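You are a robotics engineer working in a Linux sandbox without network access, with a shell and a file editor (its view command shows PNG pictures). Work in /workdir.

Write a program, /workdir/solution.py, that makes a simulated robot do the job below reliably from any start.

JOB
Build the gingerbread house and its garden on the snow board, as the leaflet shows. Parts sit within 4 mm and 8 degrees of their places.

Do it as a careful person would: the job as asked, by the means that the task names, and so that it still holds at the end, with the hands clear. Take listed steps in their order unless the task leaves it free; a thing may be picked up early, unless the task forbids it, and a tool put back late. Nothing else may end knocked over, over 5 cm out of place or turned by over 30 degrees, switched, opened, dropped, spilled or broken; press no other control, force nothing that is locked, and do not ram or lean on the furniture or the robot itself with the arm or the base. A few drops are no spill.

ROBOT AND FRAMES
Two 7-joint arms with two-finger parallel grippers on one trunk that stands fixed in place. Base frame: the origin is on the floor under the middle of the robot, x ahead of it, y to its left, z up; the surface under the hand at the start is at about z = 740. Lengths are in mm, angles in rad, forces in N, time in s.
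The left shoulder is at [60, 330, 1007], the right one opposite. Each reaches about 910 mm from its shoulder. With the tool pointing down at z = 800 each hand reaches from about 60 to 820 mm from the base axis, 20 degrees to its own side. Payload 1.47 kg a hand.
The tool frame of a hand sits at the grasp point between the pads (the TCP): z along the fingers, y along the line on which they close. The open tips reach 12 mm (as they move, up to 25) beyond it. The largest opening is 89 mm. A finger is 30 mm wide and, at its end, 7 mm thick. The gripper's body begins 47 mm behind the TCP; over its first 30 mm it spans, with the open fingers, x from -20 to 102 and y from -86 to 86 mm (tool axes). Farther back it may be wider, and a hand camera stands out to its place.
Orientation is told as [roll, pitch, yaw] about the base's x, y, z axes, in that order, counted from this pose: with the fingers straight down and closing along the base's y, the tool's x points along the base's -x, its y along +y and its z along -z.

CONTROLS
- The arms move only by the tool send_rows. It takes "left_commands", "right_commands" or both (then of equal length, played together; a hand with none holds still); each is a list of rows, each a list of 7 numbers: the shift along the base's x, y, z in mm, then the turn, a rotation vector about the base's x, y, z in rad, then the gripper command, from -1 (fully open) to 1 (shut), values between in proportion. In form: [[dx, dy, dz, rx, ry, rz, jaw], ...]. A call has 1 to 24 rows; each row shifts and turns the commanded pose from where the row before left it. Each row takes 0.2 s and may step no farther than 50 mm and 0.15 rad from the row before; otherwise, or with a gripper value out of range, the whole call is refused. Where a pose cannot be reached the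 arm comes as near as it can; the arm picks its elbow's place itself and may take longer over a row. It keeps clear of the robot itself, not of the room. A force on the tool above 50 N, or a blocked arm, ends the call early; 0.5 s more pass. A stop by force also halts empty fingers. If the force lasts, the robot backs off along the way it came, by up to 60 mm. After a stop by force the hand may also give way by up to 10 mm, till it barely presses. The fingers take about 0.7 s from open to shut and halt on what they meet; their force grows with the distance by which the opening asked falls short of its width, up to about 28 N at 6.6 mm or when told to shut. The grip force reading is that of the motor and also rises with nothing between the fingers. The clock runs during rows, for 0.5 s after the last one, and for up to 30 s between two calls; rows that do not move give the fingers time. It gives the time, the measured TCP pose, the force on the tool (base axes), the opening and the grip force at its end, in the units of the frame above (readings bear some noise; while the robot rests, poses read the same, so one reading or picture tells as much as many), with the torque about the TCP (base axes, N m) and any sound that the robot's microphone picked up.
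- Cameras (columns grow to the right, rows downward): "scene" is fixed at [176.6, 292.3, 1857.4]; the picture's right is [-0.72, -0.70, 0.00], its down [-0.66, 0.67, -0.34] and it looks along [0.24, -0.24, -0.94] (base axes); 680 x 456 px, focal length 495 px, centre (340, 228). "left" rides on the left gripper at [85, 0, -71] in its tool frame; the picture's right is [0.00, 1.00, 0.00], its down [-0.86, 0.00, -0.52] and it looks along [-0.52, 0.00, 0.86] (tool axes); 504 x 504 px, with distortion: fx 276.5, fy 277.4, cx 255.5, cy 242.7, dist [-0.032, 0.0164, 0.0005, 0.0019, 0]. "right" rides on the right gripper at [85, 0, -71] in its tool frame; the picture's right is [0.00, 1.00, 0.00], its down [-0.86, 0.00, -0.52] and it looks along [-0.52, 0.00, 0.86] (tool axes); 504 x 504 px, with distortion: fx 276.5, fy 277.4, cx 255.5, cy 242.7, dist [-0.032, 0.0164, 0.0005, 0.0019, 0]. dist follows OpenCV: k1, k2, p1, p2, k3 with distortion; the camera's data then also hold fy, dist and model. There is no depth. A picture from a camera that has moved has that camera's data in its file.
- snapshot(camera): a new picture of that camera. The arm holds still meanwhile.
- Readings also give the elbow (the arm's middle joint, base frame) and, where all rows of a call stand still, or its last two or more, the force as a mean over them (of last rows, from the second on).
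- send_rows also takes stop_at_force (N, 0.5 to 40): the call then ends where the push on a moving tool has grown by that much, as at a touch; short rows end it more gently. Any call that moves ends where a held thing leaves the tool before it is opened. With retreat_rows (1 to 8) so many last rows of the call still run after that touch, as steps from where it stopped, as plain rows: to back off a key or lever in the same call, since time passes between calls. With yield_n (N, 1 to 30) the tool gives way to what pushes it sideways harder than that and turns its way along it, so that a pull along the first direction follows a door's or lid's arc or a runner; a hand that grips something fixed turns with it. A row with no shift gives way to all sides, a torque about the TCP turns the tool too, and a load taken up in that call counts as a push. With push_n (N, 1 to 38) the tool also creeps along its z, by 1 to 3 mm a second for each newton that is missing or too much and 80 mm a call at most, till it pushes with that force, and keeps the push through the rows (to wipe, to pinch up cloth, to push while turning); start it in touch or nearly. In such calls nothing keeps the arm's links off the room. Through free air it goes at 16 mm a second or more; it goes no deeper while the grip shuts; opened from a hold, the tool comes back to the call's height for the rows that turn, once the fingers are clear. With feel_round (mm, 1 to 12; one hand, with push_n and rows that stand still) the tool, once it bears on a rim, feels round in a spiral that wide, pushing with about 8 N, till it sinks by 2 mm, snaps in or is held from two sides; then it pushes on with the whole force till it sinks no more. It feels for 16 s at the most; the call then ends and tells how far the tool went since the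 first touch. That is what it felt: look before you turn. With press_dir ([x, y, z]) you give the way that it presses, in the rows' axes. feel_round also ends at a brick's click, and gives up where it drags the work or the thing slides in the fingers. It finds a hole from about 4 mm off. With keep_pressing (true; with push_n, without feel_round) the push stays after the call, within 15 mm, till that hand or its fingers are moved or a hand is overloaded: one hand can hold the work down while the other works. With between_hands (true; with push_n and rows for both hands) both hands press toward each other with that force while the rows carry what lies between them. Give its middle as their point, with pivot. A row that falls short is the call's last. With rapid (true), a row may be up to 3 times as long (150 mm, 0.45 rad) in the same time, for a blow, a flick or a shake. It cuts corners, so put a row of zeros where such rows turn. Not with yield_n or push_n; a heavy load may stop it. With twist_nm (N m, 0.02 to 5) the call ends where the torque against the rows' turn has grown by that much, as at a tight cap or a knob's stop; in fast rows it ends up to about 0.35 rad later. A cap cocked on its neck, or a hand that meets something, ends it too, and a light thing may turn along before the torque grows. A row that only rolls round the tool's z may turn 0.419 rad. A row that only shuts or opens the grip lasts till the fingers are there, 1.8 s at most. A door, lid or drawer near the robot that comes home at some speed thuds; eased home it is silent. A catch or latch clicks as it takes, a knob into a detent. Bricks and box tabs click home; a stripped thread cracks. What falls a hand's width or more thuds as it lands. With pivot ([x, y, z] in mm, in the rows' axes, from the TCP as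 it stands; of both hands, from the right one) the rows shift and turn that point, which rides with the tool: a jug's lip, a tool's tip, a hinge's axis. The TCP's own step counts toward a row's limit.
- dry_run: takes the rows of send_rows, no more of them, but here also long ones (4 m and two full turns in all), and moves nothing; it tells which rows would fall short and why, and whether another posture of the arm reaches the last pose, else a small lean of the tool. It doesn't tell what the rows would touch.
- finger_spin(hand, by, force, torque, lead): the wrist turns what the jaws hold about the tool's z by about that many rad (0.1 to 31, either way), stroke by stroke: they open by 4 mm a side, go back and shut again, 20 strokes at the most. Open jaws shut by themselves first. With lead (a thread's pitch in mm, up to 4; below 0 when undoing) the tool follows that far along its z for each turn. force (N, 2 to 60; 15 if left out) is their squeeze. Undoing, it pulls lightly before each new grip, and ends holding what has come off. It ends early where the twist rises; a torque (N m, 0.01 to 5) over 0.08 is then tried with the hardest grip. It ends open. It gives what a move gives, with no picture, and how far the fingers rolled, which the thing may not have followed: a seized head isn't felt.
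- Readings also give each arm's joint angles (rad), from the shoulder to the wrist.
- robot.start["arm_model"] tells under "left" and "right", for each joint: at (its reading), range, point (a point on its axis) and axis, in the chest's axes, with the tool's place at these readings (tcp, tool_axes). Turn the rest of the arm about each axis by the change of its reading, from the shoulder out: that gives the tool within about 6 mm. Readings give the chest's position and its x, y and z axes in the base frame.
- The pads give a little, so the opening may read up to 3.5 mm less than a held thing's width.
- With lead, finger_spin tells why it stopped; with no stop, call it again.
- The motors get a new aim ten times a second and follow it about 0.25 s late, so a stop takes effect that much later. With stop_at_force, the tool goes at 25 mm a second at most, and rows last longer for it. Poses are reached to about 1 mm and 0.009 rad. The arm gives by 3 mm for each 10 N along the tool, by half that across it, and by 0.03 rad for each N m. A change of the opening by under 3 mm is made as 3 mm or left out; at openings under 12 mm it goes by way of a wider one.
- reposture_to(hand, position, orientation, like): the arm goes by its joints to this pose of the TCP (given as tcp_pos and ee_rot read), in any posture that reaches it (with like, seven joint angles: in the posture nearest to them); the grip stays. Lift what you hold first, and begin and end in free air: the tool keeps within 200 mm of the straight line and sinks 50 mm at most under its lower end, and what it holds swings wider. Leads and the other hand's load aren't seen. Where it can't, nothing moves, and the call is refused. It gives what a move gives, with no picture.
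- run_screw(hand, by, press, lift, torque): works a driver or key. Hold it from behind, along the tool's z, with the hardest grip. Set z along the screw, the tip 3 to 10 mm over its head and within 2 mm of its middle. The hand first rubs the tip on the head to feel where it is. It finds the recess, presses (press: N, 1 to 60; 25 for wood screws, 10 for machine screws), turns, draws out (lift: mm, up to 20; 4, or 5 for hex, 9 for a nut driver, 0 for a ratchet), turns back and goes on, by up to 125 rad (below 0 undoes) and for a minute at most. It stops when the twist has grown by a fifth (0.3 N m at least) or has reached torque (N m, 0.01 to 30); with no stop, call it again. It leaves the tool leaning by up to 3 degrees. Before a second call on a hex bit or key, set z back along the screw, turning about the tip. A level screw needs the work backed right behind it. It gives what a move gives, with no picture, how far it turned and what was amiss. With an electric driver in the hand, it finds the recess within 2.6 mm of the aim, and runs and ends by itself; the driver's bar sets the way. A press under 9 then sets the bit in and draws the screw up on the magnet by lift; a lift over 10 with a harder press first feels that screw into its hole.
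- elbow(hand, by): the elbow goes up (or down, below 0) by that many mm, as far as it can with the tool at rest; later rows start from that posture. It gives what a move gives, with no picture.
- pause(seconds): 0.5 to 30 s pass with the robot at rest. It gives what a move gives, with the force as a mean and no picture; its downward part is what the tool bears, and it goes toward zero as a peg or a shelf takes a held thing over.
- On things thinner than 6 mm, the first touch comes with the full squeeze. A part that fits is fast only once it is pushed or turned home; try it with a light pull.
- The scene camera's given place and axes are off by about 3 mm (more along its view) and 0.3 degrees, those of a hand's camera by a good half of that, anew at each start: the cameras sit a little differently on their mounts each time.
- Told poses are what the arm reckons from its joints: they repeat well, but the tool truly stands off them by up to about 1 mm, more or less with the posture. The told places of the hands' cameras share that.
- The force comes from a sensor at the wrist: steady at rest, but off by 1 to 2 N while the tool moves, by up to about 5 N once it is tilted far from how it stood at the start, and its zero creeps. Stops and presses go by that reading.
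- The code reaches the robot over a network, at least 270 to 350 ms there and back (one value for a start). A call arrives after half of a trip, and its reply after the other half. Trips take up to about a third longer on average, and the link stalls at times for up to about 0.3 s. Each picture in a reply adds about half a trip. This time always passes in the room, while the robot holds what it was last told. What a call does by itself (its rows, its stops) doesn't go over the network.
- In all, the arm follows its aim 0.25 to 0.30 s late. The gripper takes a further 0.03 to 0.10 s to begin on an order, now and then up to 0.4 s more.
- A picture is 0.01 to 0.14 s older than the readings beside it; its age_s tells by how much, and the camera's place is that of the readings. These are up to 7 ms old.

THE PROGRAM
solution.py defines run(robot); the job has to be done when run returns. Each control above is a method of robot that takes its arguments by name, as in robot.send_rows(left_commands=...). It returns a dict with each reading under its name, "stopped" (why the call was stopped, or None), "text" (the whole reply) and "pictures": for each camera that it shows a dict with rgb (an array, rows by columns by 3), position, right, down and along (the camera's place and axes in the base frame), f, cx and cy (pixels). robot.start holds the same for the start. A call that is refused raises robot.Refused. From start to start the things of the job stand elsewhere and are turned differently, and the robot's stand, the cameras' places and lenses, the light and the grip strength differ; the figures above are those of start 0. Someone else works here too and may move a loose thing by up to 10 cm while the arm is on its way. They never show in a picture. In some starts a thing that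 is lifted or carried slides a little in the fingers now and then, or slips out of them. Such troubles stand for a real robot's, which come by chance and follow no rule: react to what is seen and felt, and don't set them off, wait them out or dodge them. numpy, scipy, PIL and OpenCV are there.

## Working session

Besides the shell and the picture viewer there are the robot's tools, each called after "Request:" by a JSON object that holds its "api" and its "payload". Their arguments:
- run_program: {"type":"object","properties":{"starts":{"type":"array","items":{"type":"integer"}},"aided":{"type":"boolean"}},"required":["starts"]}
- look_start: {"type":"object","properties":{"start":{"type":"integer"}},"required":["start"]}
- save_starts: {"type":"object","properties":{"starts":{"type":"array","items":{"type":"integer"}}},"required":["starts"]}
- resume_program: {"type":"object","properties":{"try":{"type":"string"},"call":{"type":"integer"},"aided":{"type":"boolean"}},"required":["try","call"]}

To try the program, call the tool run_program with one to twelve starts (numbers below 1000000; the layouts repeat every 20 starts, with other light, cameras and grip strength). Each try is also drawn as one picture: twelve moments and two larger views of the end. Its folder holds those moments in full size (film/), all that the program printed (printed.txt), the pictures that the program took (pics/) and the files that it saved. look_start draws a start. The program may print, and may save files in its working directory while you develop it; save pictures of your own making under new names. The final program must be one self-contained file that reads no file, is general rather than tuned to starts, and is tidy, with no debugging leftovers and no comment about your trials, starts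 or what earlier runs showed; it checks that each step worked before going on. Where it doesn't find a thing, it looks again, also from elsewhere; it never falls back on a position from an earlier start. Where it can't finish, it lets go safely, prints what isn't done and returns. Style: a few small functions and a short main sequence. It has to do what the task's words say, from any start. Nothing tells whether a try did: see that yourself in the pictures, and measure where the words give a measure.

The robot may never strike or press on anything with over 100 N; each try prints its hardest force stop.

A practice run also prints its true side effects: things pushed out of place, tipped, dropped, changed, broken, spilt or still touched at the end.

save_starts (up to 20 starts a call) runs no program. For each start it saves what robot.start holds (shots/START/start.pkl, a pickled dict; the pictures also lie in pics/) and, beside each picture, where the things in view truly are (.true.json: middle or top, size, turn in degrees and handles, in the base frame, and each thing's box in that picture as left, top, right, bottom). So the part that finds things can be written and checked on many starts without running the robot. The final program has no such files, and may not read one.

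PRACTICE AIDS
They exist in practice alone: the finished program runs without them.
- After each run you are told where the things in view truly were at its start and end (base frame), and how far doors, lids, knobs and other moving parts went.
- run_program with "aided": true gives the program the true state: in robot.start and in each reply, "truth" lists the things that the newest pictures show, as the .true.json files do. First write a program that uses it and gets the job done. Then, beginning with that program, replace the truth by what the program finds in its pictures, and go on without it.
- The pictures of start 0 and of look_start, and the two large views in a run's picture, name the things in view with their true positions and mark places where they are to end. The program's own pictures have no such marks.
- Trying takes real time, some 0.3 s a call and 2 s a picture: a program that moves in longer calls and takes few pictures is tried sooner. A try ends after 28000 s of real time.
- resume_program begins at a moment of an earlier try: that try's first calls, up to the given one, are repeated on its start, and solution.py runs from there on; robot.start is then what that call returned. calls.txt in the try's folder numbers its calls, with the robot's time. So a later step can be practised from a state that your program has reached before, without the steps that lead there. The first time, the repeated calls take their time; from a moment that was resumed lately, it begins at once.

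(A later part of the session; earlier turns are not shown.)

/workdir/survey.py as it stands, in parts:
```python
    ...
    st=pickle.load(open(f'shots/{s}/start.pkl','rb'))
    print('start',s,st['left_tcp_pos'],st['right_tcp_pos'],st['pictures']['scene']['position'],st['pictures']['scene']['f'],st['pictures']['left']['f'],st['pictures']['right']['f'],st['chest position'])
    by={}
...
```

View /workdir/tmp/scenes0.png

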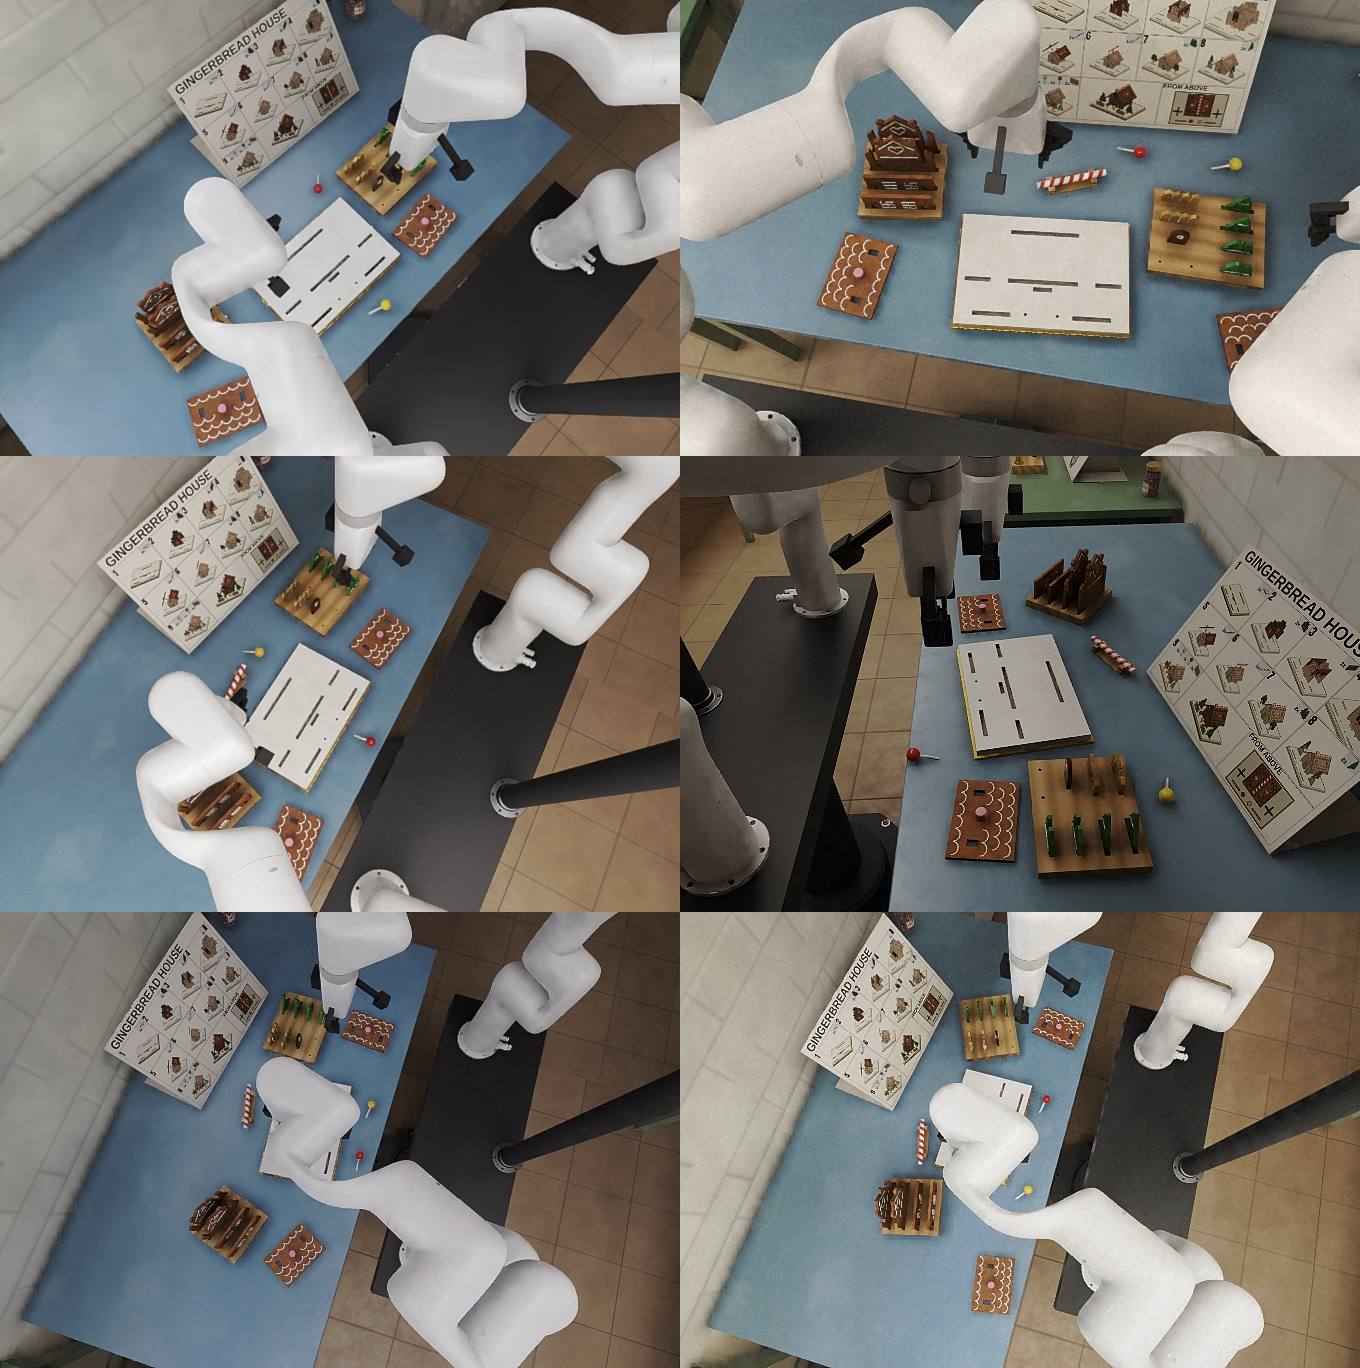

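View /workdir/tmp/scenes6.png

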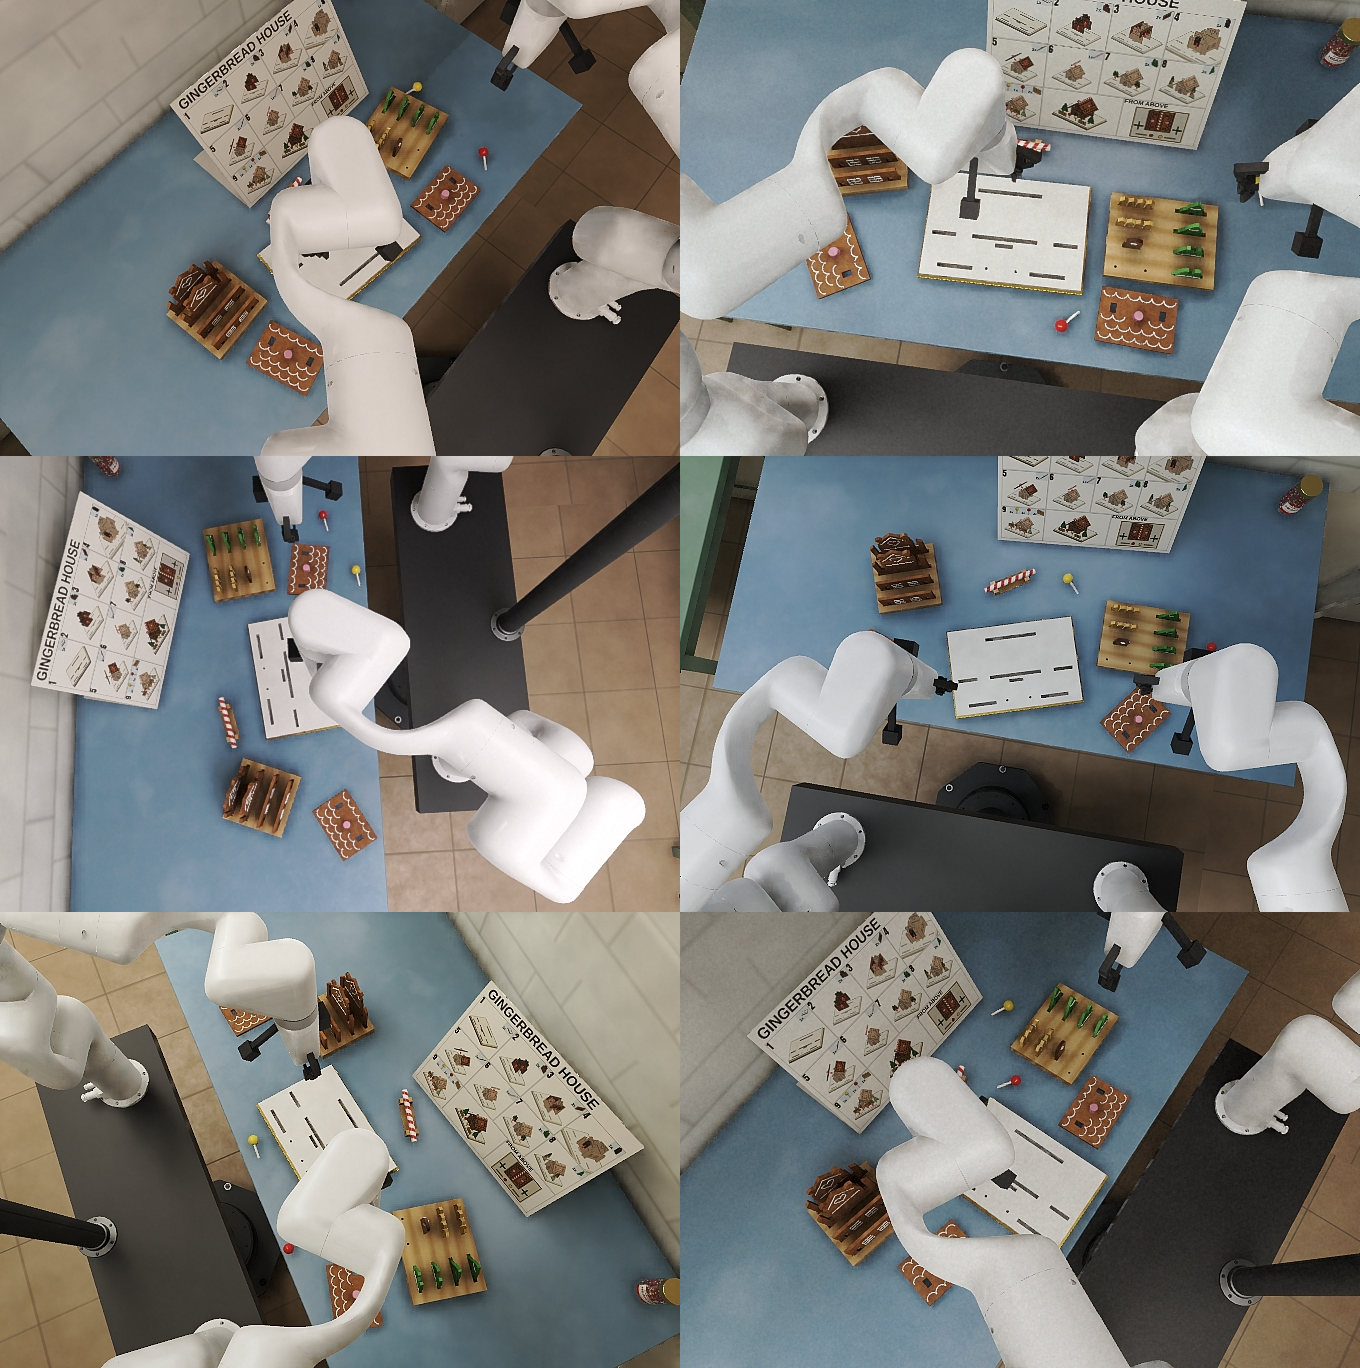

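View /workdir/tmp/scenes12.png

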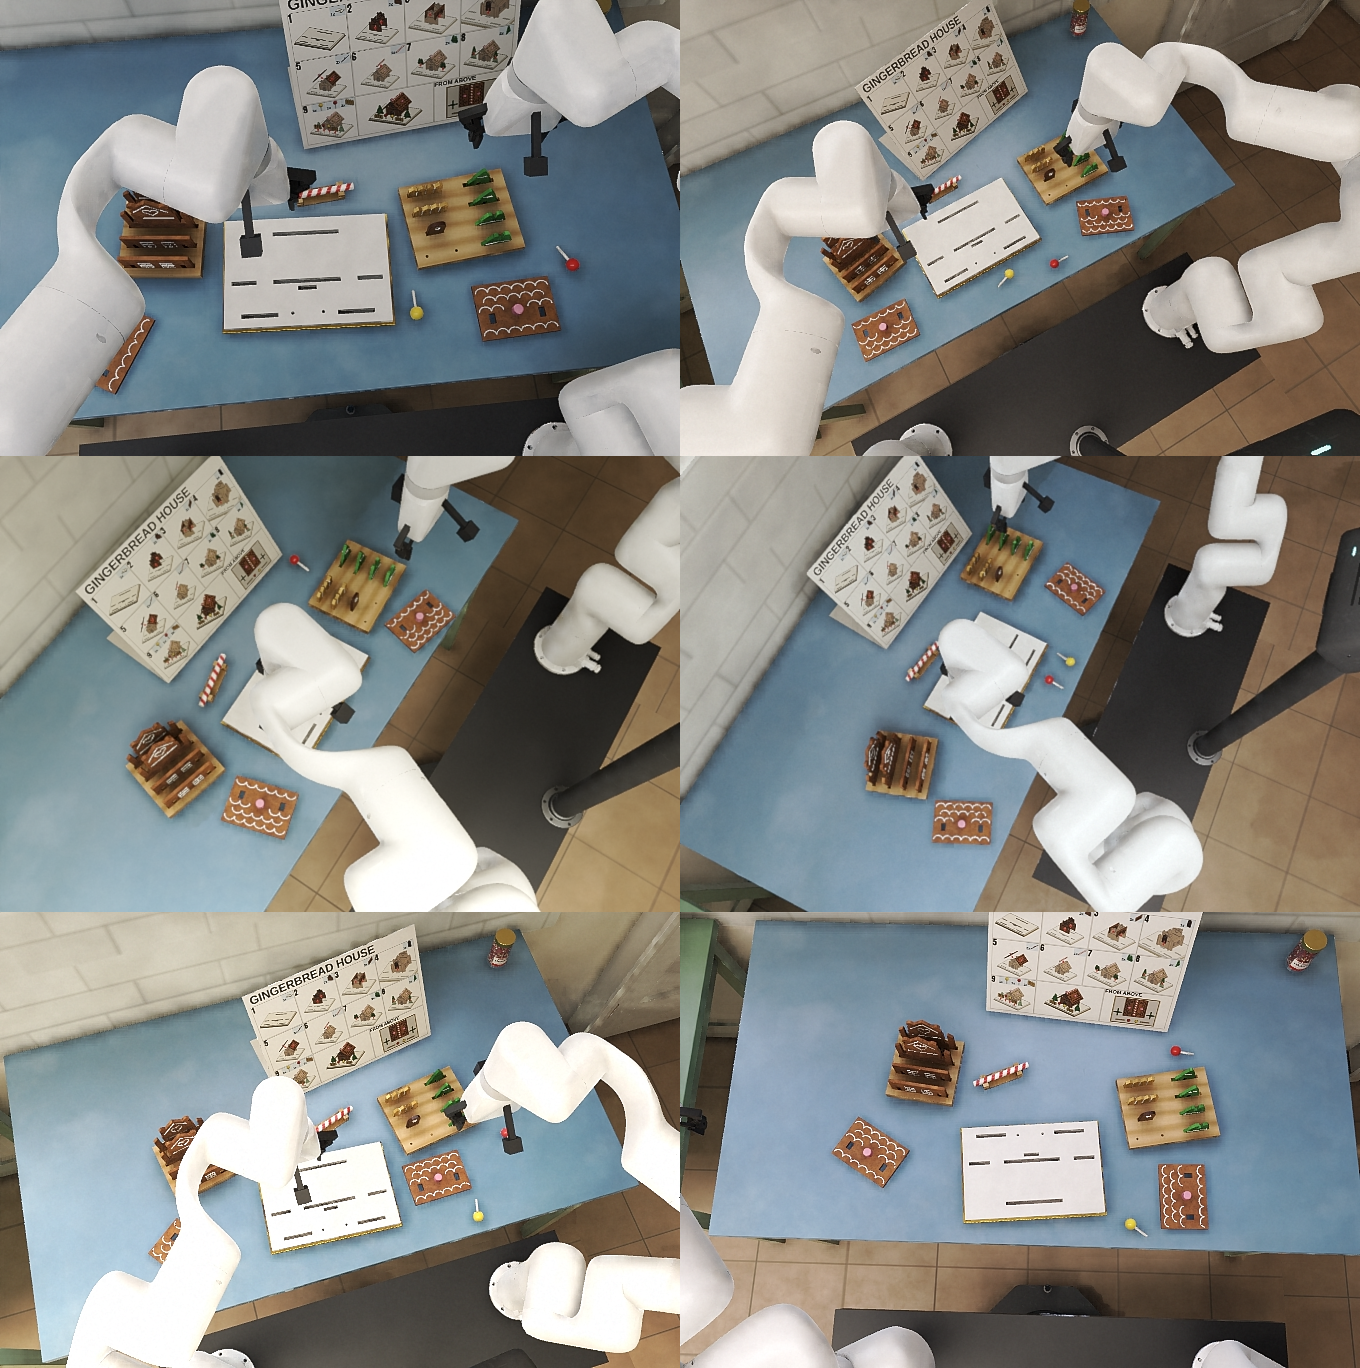

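```bash
cd /workdir; cat > geo.py <<'E'
import numpy as np, cv2, json, pickle
def load(path):
    c=json.load(open(path[:-4]+'.json')); c={k:(np.array(v) if isinstance(v,list) else v) for k,v in c.items()}
    c['rgb']=cv2.imread(path)[:,:,::-1].copy(); return c
def KD(c):
    K=np.array([[c['f'],0,c['cx']],[0,c.get('fy',c['f']),c['cy']],[0,0,1.]]); return K,np.array(c.get('dist',np.zeros(5)),float)
def Rm(c): 
    R=np.array([c['right'],c['down'],c['along']],float); u,_,v=np.linalg.svd(R); return u@v
def proj(c,P):
    P=np.asarray(P,float); q=(P.reshape(-1,3)-c['position'])@Rm(c).T
    K,D=KD(c); x=q[:,0]/q[:,2]; y=q[:,1]/q[:,2]; r2=x*x+y*y
    k=1+D[0]*r2+D[1]*r2*r2
    xd=x*k+2*D[2]*x*y+D[3]*(r2+2*x*x); yd=y*k+D[2]*(r2+2*y*y)+2*D[3]*x*y
    return np.stack([K[0,0]*xd+K[0,2],K[1,1]*yd+K[1,2]],-1).reshape(P.shape[:-1]+(2,))
def rays(c,uv):
    K,D=KD(c); n=cv2.undistortPoints(np.asarray(uv,float).reshape(-1,1,2),K,D).reshape(-1,2)
    return np.c_[n,np.ones(len(n))]@Rm(c)
def hit(c,uv,z):
    d=rays(c,uv); return c['position']+d*((z-c['position'][2])/d[:,2])[:,None]
def rect(c,o,ex,ey,xr,yr,s):
    xs=np.arange(xr[0],xr[1],1/s); ys=np.arange(yr[1],yr[0],-1/s)
    X,Y=np.meshgrid(xs,ys); P=np.array(o)+X[...,None]*np.array(ex)+Y[...,None]*np.array(ey)
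    uv=proj(c,P).astype(np.float32)
    return cv2.remap(c['rgb'],uv[...,0],uv[...,1],cv2.INTER_CUBIC)
def grid(im,xr,yr,s,step=10):
    im=im.copy(); ov=im.copy()
    for x in range(int(np.ceil(xr[0]/step))*step,int(xr[1])+1,step):
        u=int(round((x-xr[0])*s)); cv2.line(ov,(u,0),(u,im.shape[0]),(0,255,255),1); cv2.putText(im,str(x),(u+1,10),0,.35,(255,255,0),1);cv2.putText(ov,str(x),(u+1,10),0,.35,(255,255,0),1)
    for y in range(int(np.ceil(yr[0]/step))*step,int(yr[1])+1,step):
        v=int(round((yr[1]-y)*s)); cv2.line(ov,(0,v),(im.shape[1],v),(0,255,255),1); cv2.putText(im,str(y),(1,v-1),0,.35,(255,255,0),1);cv2.putText(ov,str(y),(1,v-1),0,.35,(255,255,0),1)
    return cv2.addWeighted(im,.75,ov,.25,0)
def save(p,im): cv2.imwrite(p,np.ascontiguousarray(im[:,:,::-1]) if im.ndim==3 else im)
E
python3 -c "
from geo import *
c=load('shots/0/pics/000_scene.png')
print(hit(c,[(238,186),(358,91),(192,146)],740))
for z in (900,950,980,1000): print(hit(c,[(168,84)],z))
c=load('shots/0/pics/000_left.png')
print(hit(c,[(180,308),(178,238),(257,267)],750))
"

```

```text
[[ 716.40630711  100.20073134  740.        ]
 [ 694.95779401 -308.82997065  740.        ]
 [ 884.40706905  107.3685377   740.        ]]
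[[946.82139967  68.27703599 900.        ]]
[[906.59676003  79.97658498 950.        ]]
[[882.46197626  86.99631437 980.        ]]
[[ 866.3721204    91.67613396 1000.        ]]
[[701.17700395 108.35427569 750.        ]
 [571.06882928 124.20757653 750.        ]
 [619.62356548 232.41136254 750.        ]]
```

```bash
cd /workdir; cat > base.py <<'E'
import numpy as np
from scipy.spatial.transform import Rotation as Rot
DOWN=np.diag([-1.,1,-1])
def ori(roll=0,pitch=0,yaw=0): return Rot.from_euler('xyz',[roll,pitch,yaw]).as_matrix()@DOWN
class Arm:
    def __init__(s,robot,side):
        s.robot,s.side,s.jaw=robot,side,-1.; s.take(robot.start)
    def take(s,r):
        s.r=r; s.p=np.array(r[s.side+'_tcp_pos'],float); s.R=ori(*r[s.side+'_ee_rot'])
        s.f=np.array(r[s.side+'_contact_force']); s.w=r[s.side+'_gripper_width']
    def rows(s,rows,**kw):
        for i in range(0,len(rows),24):
            r=s.robot.send_rows(**{s.side+'_commands':[[float(v) for v in x] for x in rows[i:i+24]]},**kw); s.take(r)
            if r['stopped']: print('stopped',r['stopped']); break
        return r
    def go(s,p,R=None,step=40,**kw):
        R=s.R if R is None else R
        d=np.array(p,float)-s.p; w=Rot.from_matrix(R@s.R.T).as_rotvec()
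        n=int(max(1,np.ceil(np.linalg.norm(d)/step),np.ceil(np.linalg.norm(w)/.14)))
        r=s.rows([[*d/n,*w/n,s.jaw]]*n,**kw)
        e=np.linalg.norm(s.p-p); a=Rot.from_matrix(R@s.R.T).magnitude()
        print(s.side,'go',np.round(p,1),'err %.1f %.3f'%(e,a),'t',r['t'],list(r['pictures']),np.round(r[s.side+'_joint angles'],2))
        return r
    def snap(s): return s.robot.snapshot(camera=s.side)
    def view(s,target,R,dist):
        cam=np.array(target)-dist*(R@np.array([-.517,0,.856]))
        s.go(cam-R@np.array([85,0,-71.]),R); return s.snap()
E
cat base.py > solution.py; cat >> solution.py <<'E'
def run(robot):
    L,R=Arm(robot,'left'),Arm(robot,'right')
    r=L.go([400,450,1050]); print(r['text'])
    o=np.array([716,100,740.]); ex=np.array([-.052,-.998,0]); ey=np.array([.47,-.025,.883])
    Rv=ori(0,-.54,-.05)
    r=R.view(o+210*ex+150*ey,Rv,300); print(r['text'])
    for v in (215,130,55):
        for u in ((70,160,260,350) if v!=130 else (350,260,160,70)):
            R.view(o+u*ex+v*ey,Rv,160)
    R.go([450,-200,1000],ori())
E
```

```text
(no output)
```

Request:
{"api": "run_program", "payload": {"starts": [0], "aided": true}}

```text
start 0: the program ran to its end; ended at 37 s after 28 calls; force stops 0; side effects: none; picture: runs/003_start0/film.png
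truly, at the start (base frame, mm): snow board middle [415.0, 99.0, 750.0], turned -92.0 degrees; gable wall middle [566.0, 405.0, 814.0], turned -92.0 degrees; gable wall middle [604.0, 404.0, 814.0], turned -92.0 degrees; chocolate door panel middle [465.0, -135.0, 777.0], turned -90.0 degrees; lower tree piece middle [424.0, -240.0, 774.0], turned -90.0 degrees; lower tree piece middle [464.0, -240.0, 774.0], turned -90.0 degrees; biscuit fence middle [505.0, -135.0, 769.0], turned -90.0 degrees; biscuit fence middle [545.0, -135.0, 769.0], turned -90.0 degrees; side wall middle [490.0, 407.0, 777.0], turned -92.0 degrees; roof panel middle [347.0, 465.0, 751.0], turned -115.0 degrees; upper tree piece middle [504.0, -240.0, 781.0], turned -90.0 degrees; side wall middle [528.0, 406.0, 777.0], turned -92.0 degrees; roof panel middle [317.0, -147.0, 751.0], turned -86.0 degrees; upper tree piece middle [544.0, -240.0, 781.0], turned -90.0 degrees; red lollipop middle [578.0, -43.0, 748.0], turned -138.0 degrees; yellow lollipop middle [260.0, 78.0, 748.0], turned -23.0 degrees
truly, at the end (base frame, mm): snow board middle [415.0, 99.0, 750.0], turned -92.0 degrees; gable wall middle [566.0, 405.0, 814.0], turned -92.0 degrees; gable wall middle [604.0, 404.0, 814.0], turned -92.0 degrees; chocolate door panel middle [465.0, -135.0, 777.0], turned -90.0 degrees; lower tree piece middle [424.0, -240.0, 774.0], turned -90.0 degrees; lower tree piece middle [464.0, -240.0, 774.0], turned -90.0 degrees; biscuit fence middle [505.0, -135.0, 769.0], turned -90.0 degrees; biscuit fence middle [545.0, -135.0, 769.0], turned -90.0 degrees; side wall middle [490.0, 407.0, 777.0], turned -92.0 degrees; roof panel middle [347.0, 465.0, 751.0], turned -115.0 degrees; upper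 tree piece middle [504.0, -240.0, 781.0], turned -90.0 degrees; side wall middle [528.0, 406.0, 777.0], turned -92.0 degrees; roof panel middle [317.0, -147.0, 751.0], turned -86.0 degrees; upper tree piece middle [544.0, -240.0, 781.0], turned -90.0 degrees; red lollipop middle [578.0, -43.0, 748.0], turned -138.0 degrees; yellow lollipop middle [260.0, 78.0, 748.0], turned -23.0 degrees
left go [ 400  450 1050] err 0.7 0.002 t 1.9 [] [ 0.7  -0.64 -0.78  2.18 -0.44  1.46 -3.06]
t: 1.9
left_tcp_pos: [400.0, 449.9, 1049.3]
left_ee_rot: [-0.002, 0.0, 0.0]
left_contact_force: [-0.2, 0.1, -0.1]
left_wrist_torque: [-0.02, -0.03, 0.01]
left_gripper_width: 88.7
left_gripper_force: 0.0
left_joint angles: [0.705, -0.637, -0.785, 2.176, -0.435, 1.457, -3.061]
left_elbow: [-25.9, 451.9, 1264.9]
right_tcp_pos: [379.1, -98.3, 1065.7]
right_ee_rot: [0.0, 0.0, 0.0]
right_contact_force: [0.0, 0.3, 0.0]
right_wrist_torque: [-0.05, -0.01, 0.0]
right_gripper_width: 88.7
right_gripper_force: 0.1
right_joint angles: [0.836, -0.293, -0.178, 2.053, -0.052, 1.377, -2.466]
right_elbow: [43.1, -361.8, 1302.0]
left joints allow a turn about the tool's z of: [0.873, -6.283]
chest position: [-0.2, -0.0, 1007.0]
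chest axes: [[1.0, 0.0, 0.0], [0.0, 1.0, 0.0], [0.0, 0.0, 1.0]]
right go [ 620.1 -105.6  995.8] err 0.8 0.004 t 4.2 [] [ 0.69  0.14 -0.26  1.98 -0.38  0.58 -2.39]
taken
right go [781.5  26.4 987.6] err 0.5 0.004 t 7.7 [] [ 0.57  1.09 -0.15  0.5  -0.18  1.1  -2.51]
right go [776.8 -63.5 987.6] err 1.8 0.003 t 10.4 [] [ 0.49  0.72 -0.13  1.15 -0.21  0.79 -2.57]
right go [ 771.6 -163.3  987.6] err 1.7 0.004 t 12.6 [] [ 0.33  0.55 -0.09  1.43 -0.18  0.65 -2.71]
right go [ 766.9 -253.1  987.6] err 0.3 0.002 t 14.9 [] [ 0.2   0.47 -0.1   1.56 -0.09  0.58 -2.9 ]
right go [ 727.  -251.   912.5] err 0.4 0.002 t 17.8 [] [ 0.23  0.44 -0.11  1.84 -0.15  0.34 -2.82]
right go [ 731.7 -161.1  912.5] err 1.6 0.009 t 20.6 [] [ 0.44  0.51 -0.2   1.72 -0.21  0.41 -2.63]
right go [736.9 -61.3 912.5] err 0.8 0.004 t 22.7 [] [ 0.56  0.65 -0.19  1.49 -0.25  0.54 -2.46]
right go [741.5  28.5 912.5] err 0.8 0.004 t 25.5 [] [ 0.68  0.84 -0.22  1.17 -0.22  0.71 -2.38]
right go [706.3  30.4 846.3] err 1.0 0.004 t 27.5 [] [ 0.74  0.81 -0.25  1.41 -0.29  0.52 -2.26]
right go [701.6 -59.5 846.3] err 1.3 0.003 t 29.5 [] [ 0.64  0.65 -0.25  1.69 -0.33  0.36 -2.33]
right go [ 696.4 -159.3  846.3] err 1.2 0.004 t 31.6 [] [ 0.48  0.54 -0.24  1.9  -0.3   0.22 -2.5 ]
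right go [ 691.7 -249.1  846.3] err 1.3 0.004 t 34.0 [] [ 0.23  0.46 -0.12  2.02 -0.29  0.13 -2.68]
right go [ 450 -200 1000] err 1.1 0.002 t 37.0 [] [ 0.22 -0.22  0.09  2.18  0.02  1.18 -2.84]
```

```bash
cd /workdir; ls runs/003_start0 runs/003_start0/pics runs/003_start0/film; python3 -c "
from geo import *
import glob
fs=sorted(glob.glob('runs/003_start0/pics/*right.png'))
c=load(fs[1]); save('tmp/a.png',cv2.resize(c['rgb'][::-1,::-1],None,fx=2,fy=2,interpolation=cv2.INTER_CUBIC))
"
```

```text
runs/003_start0:
calls.txt
film
film.png
pics
printed.txt
solution.py

runs/003_start0/film:
00_0s.png
01_8s.png
02_8s.png
03_13s.png
04_18s.png
05_18s.png
06_26s.png
07_26s.png
08_32s.png
09_37s.png
10_37s.png
11_37s.png

runs/003_start0/pics:
000_left.json
000_left.png
000_right.json
000_right.png
000_scene.json
000_scene.png
003_right.json
003_right.png
006_right.json
006_right.png
008_right.json
008_right.png
010_right.json
010_right.png
013_right.json
013_right.png
015_right.json
015_right.png
018_right.json
018_right.png
020_right.json
020_right.png
023_right.json
023_right.png
025_right.json
025_right.png
027_right.json
027_right.png
030_right.json
030_right.png
032_right.json
032_right.png
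```

View /workdir/tmp/a.png

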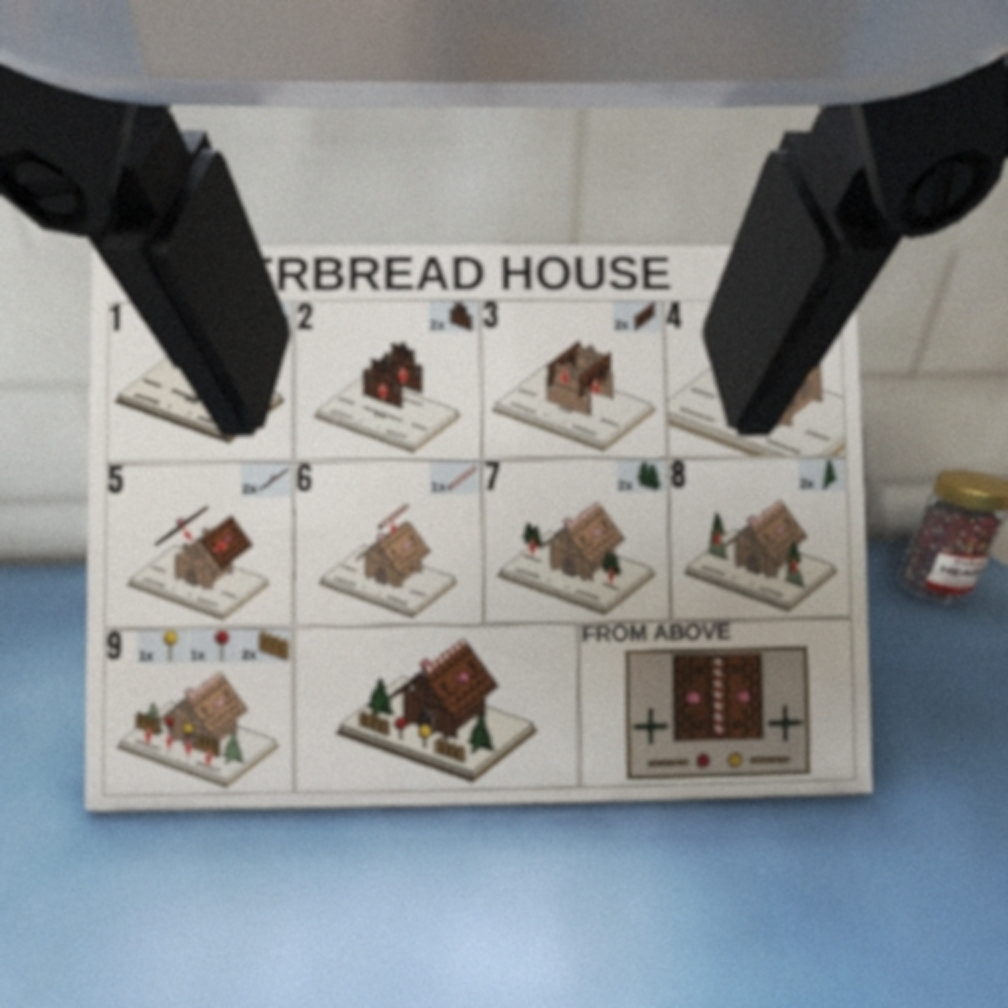

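```bash
cd /workdir; python3 -c "
from geo import *
import glob
fs=sorted(glob.glob('runs/003_start0/pics/*right.png'))[2:]
order=[0,1,2,3,7,6,5,4,8,9,10,11]
ims=[]
for i in order:
    c=load(fs[i]); im=c['rgb'][::-1,::-1][170:370,140:360]
    ims.append(cv2.resize(im,None,fx=3,fy=3,interpolation=cv2.INTER_CUBIC))
for k in range(3):
    save(f'tmp/l{k}.png',np.vstack([np.hstack(ims[4*k:4*k+2]),np.hstack(ims[4*k+2:4*k+4])]))
"
```

```text
(no output)
```

View /workdir/tmp/l0.png

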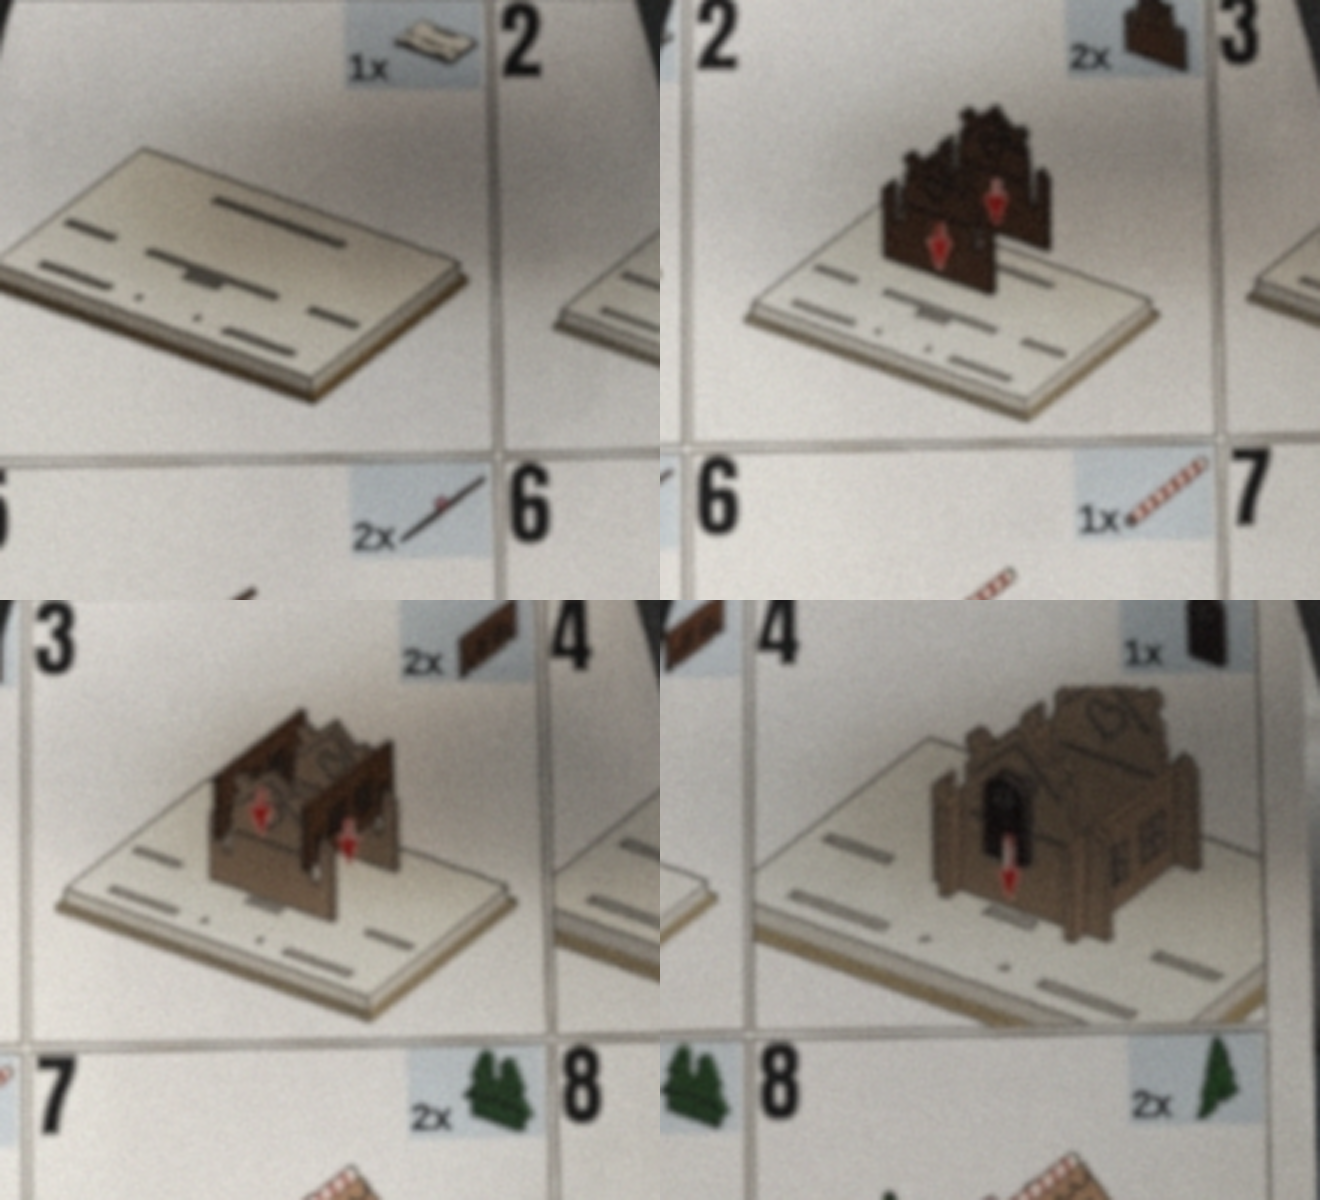

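View /workdir/tmp/l1.png

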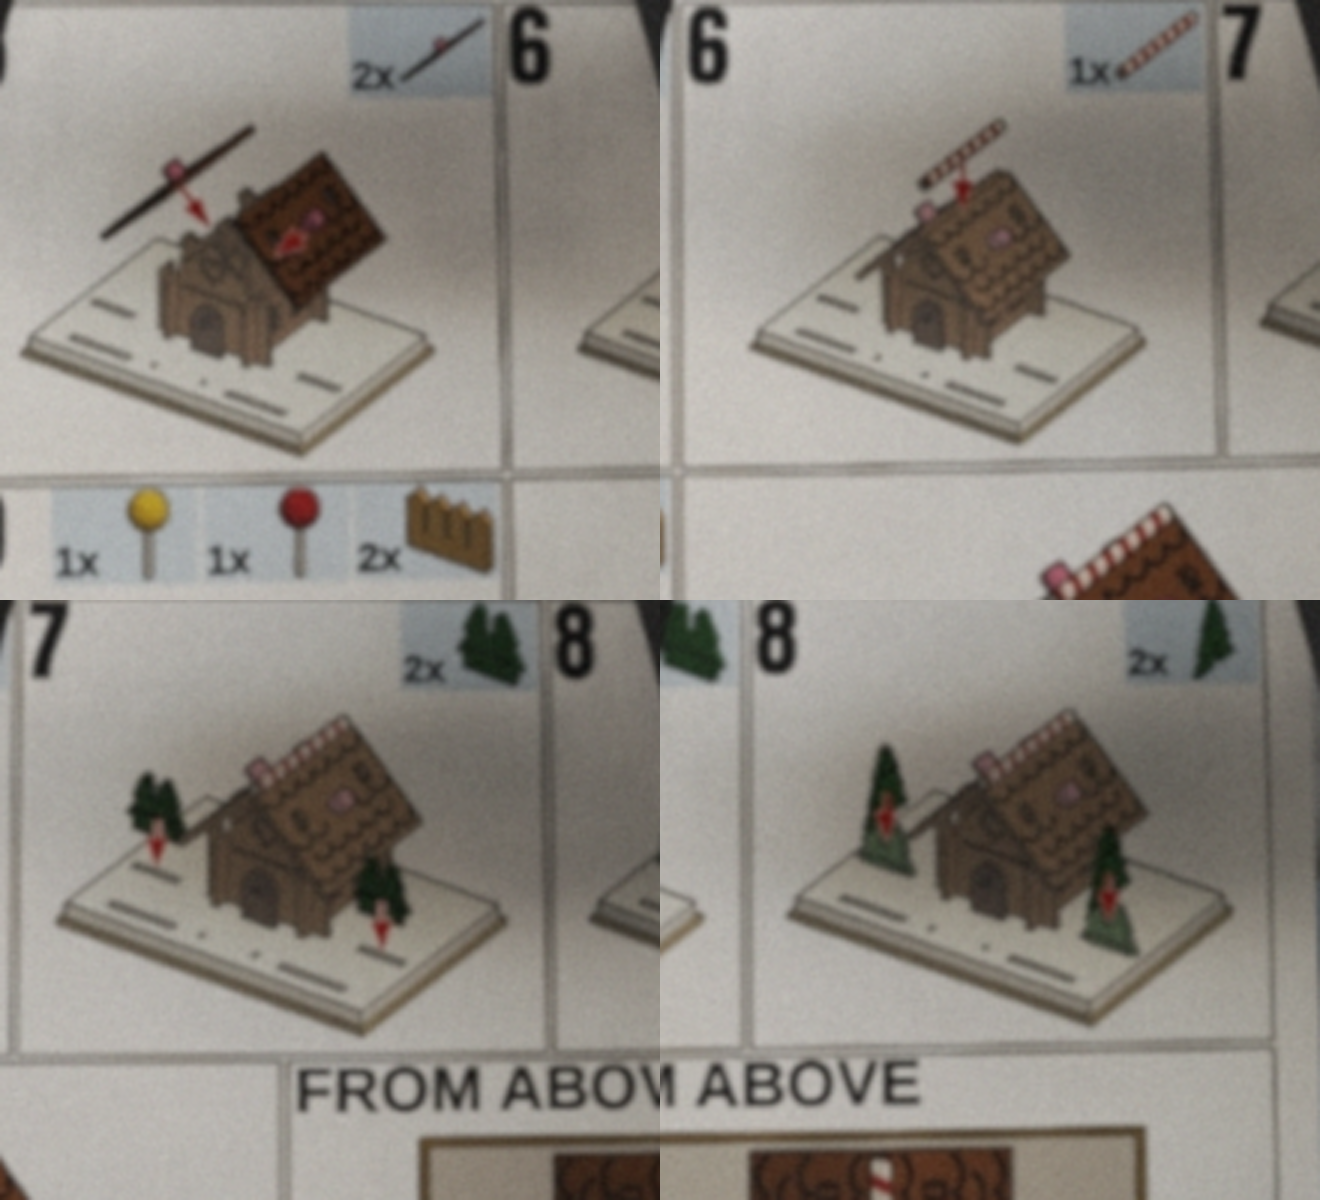

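View /workdir/tmp/l2.png

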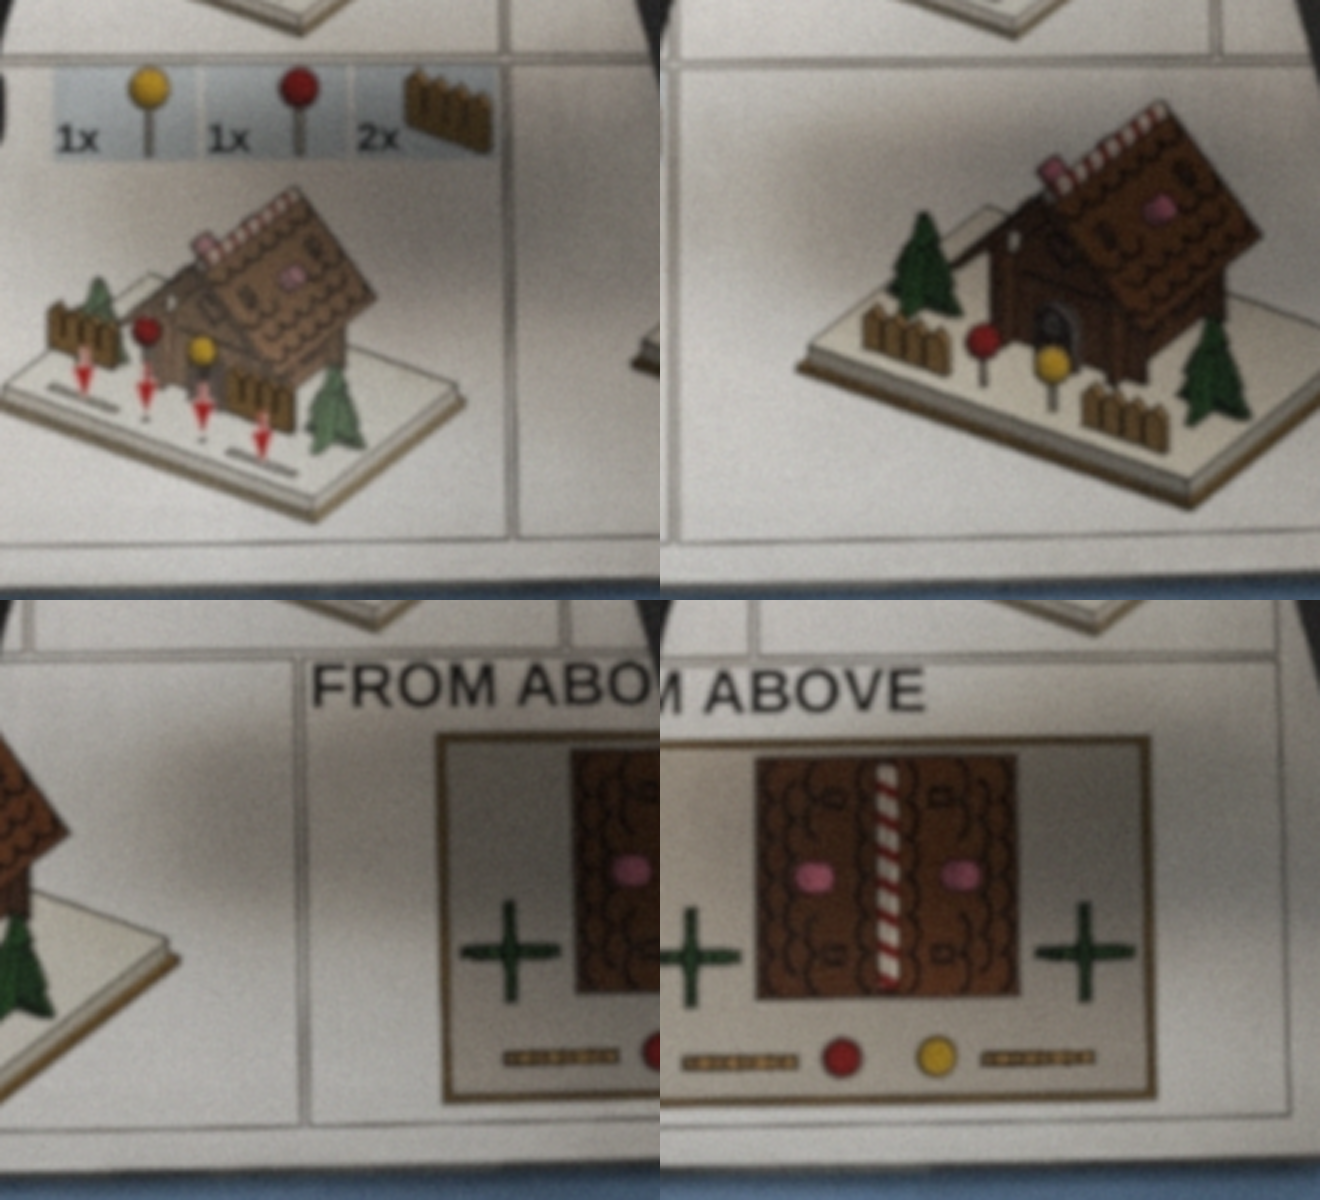

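```bash
cd /workdir; cat base.py > solution.py; cat >> solution.py <<'E'
def run(robot):
    L,R=Arm(robot,'left'),Arm(robot,'right')
    L.go([400,450,1050])
    T=lambda a,yaw=0: ori(0,a,yaw)
    # board from straight above
    R.view([415,99,760],T(.543),260)
    R.view([360,99,760],T(.543),150)
    R.view([360,20,760],T(.543),150)
    R.view([450,99,760],T(.543),150)
    R.view([415,99,760],T(0),260)
    # roof
    R.view([317,-147,747],T(.543),170)
    R.view([317,-147,747],T(0),170)
    # small rack
    R.view([470,-190,760],T(.543),230)
    R.view([424,-240,780],T(-.5),170)
    R.view([465,-135,780],T(-.5),170)
    R.view([505,-135,780],T(-.2),170)
    R.view([504,-240,790],T(-.2),170)
    R.view([578,-43,750],T(0),150)
    R.view([578,-43,750],T(.543),170)
    R.go([450,-200,1000],T(0,-1.57))
    R.view([544,-240,790],T(0,-1.57),200)
    R.go([450,-200,1000],T(0,-3.14))
    R.view([544,-240,790],T(-.3,-3.14),170)
    R.view([544,-135,780],T(-.3,-3.14),170)
    R.go([450,-300,1000],T(0,-3.14))
    L.view([490,407,780],T(-.5),200)
    L.view([566,405,840],T(-.4),200)
    L.view([550,405,800],T(.543),270)
    L.view([595,178,760],T(0),170)
    L.view([595,178,760],T(.543),200)
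    L.go([500,400,1000],T(0,1.57))
    L.view([566,405,820],T(0,1.57),230)
    L.go([500,400,1000],T(0,3.14))
    L.view([604,404,820],T(-.3,3.14),200)
    L.view([604,404,850],T(-.5,3.14),200)
    L.go([500,400,1000],T(0,3.14))
    for j in (-.5,0,.5,.8,1):
        L.jaw=j; r=L.rows([[0,0,0,0,0,0,j]]); print(j,L.w,r['left_gripper_force'],r['t']); L.snap()
E
```

```text
(no output)
```

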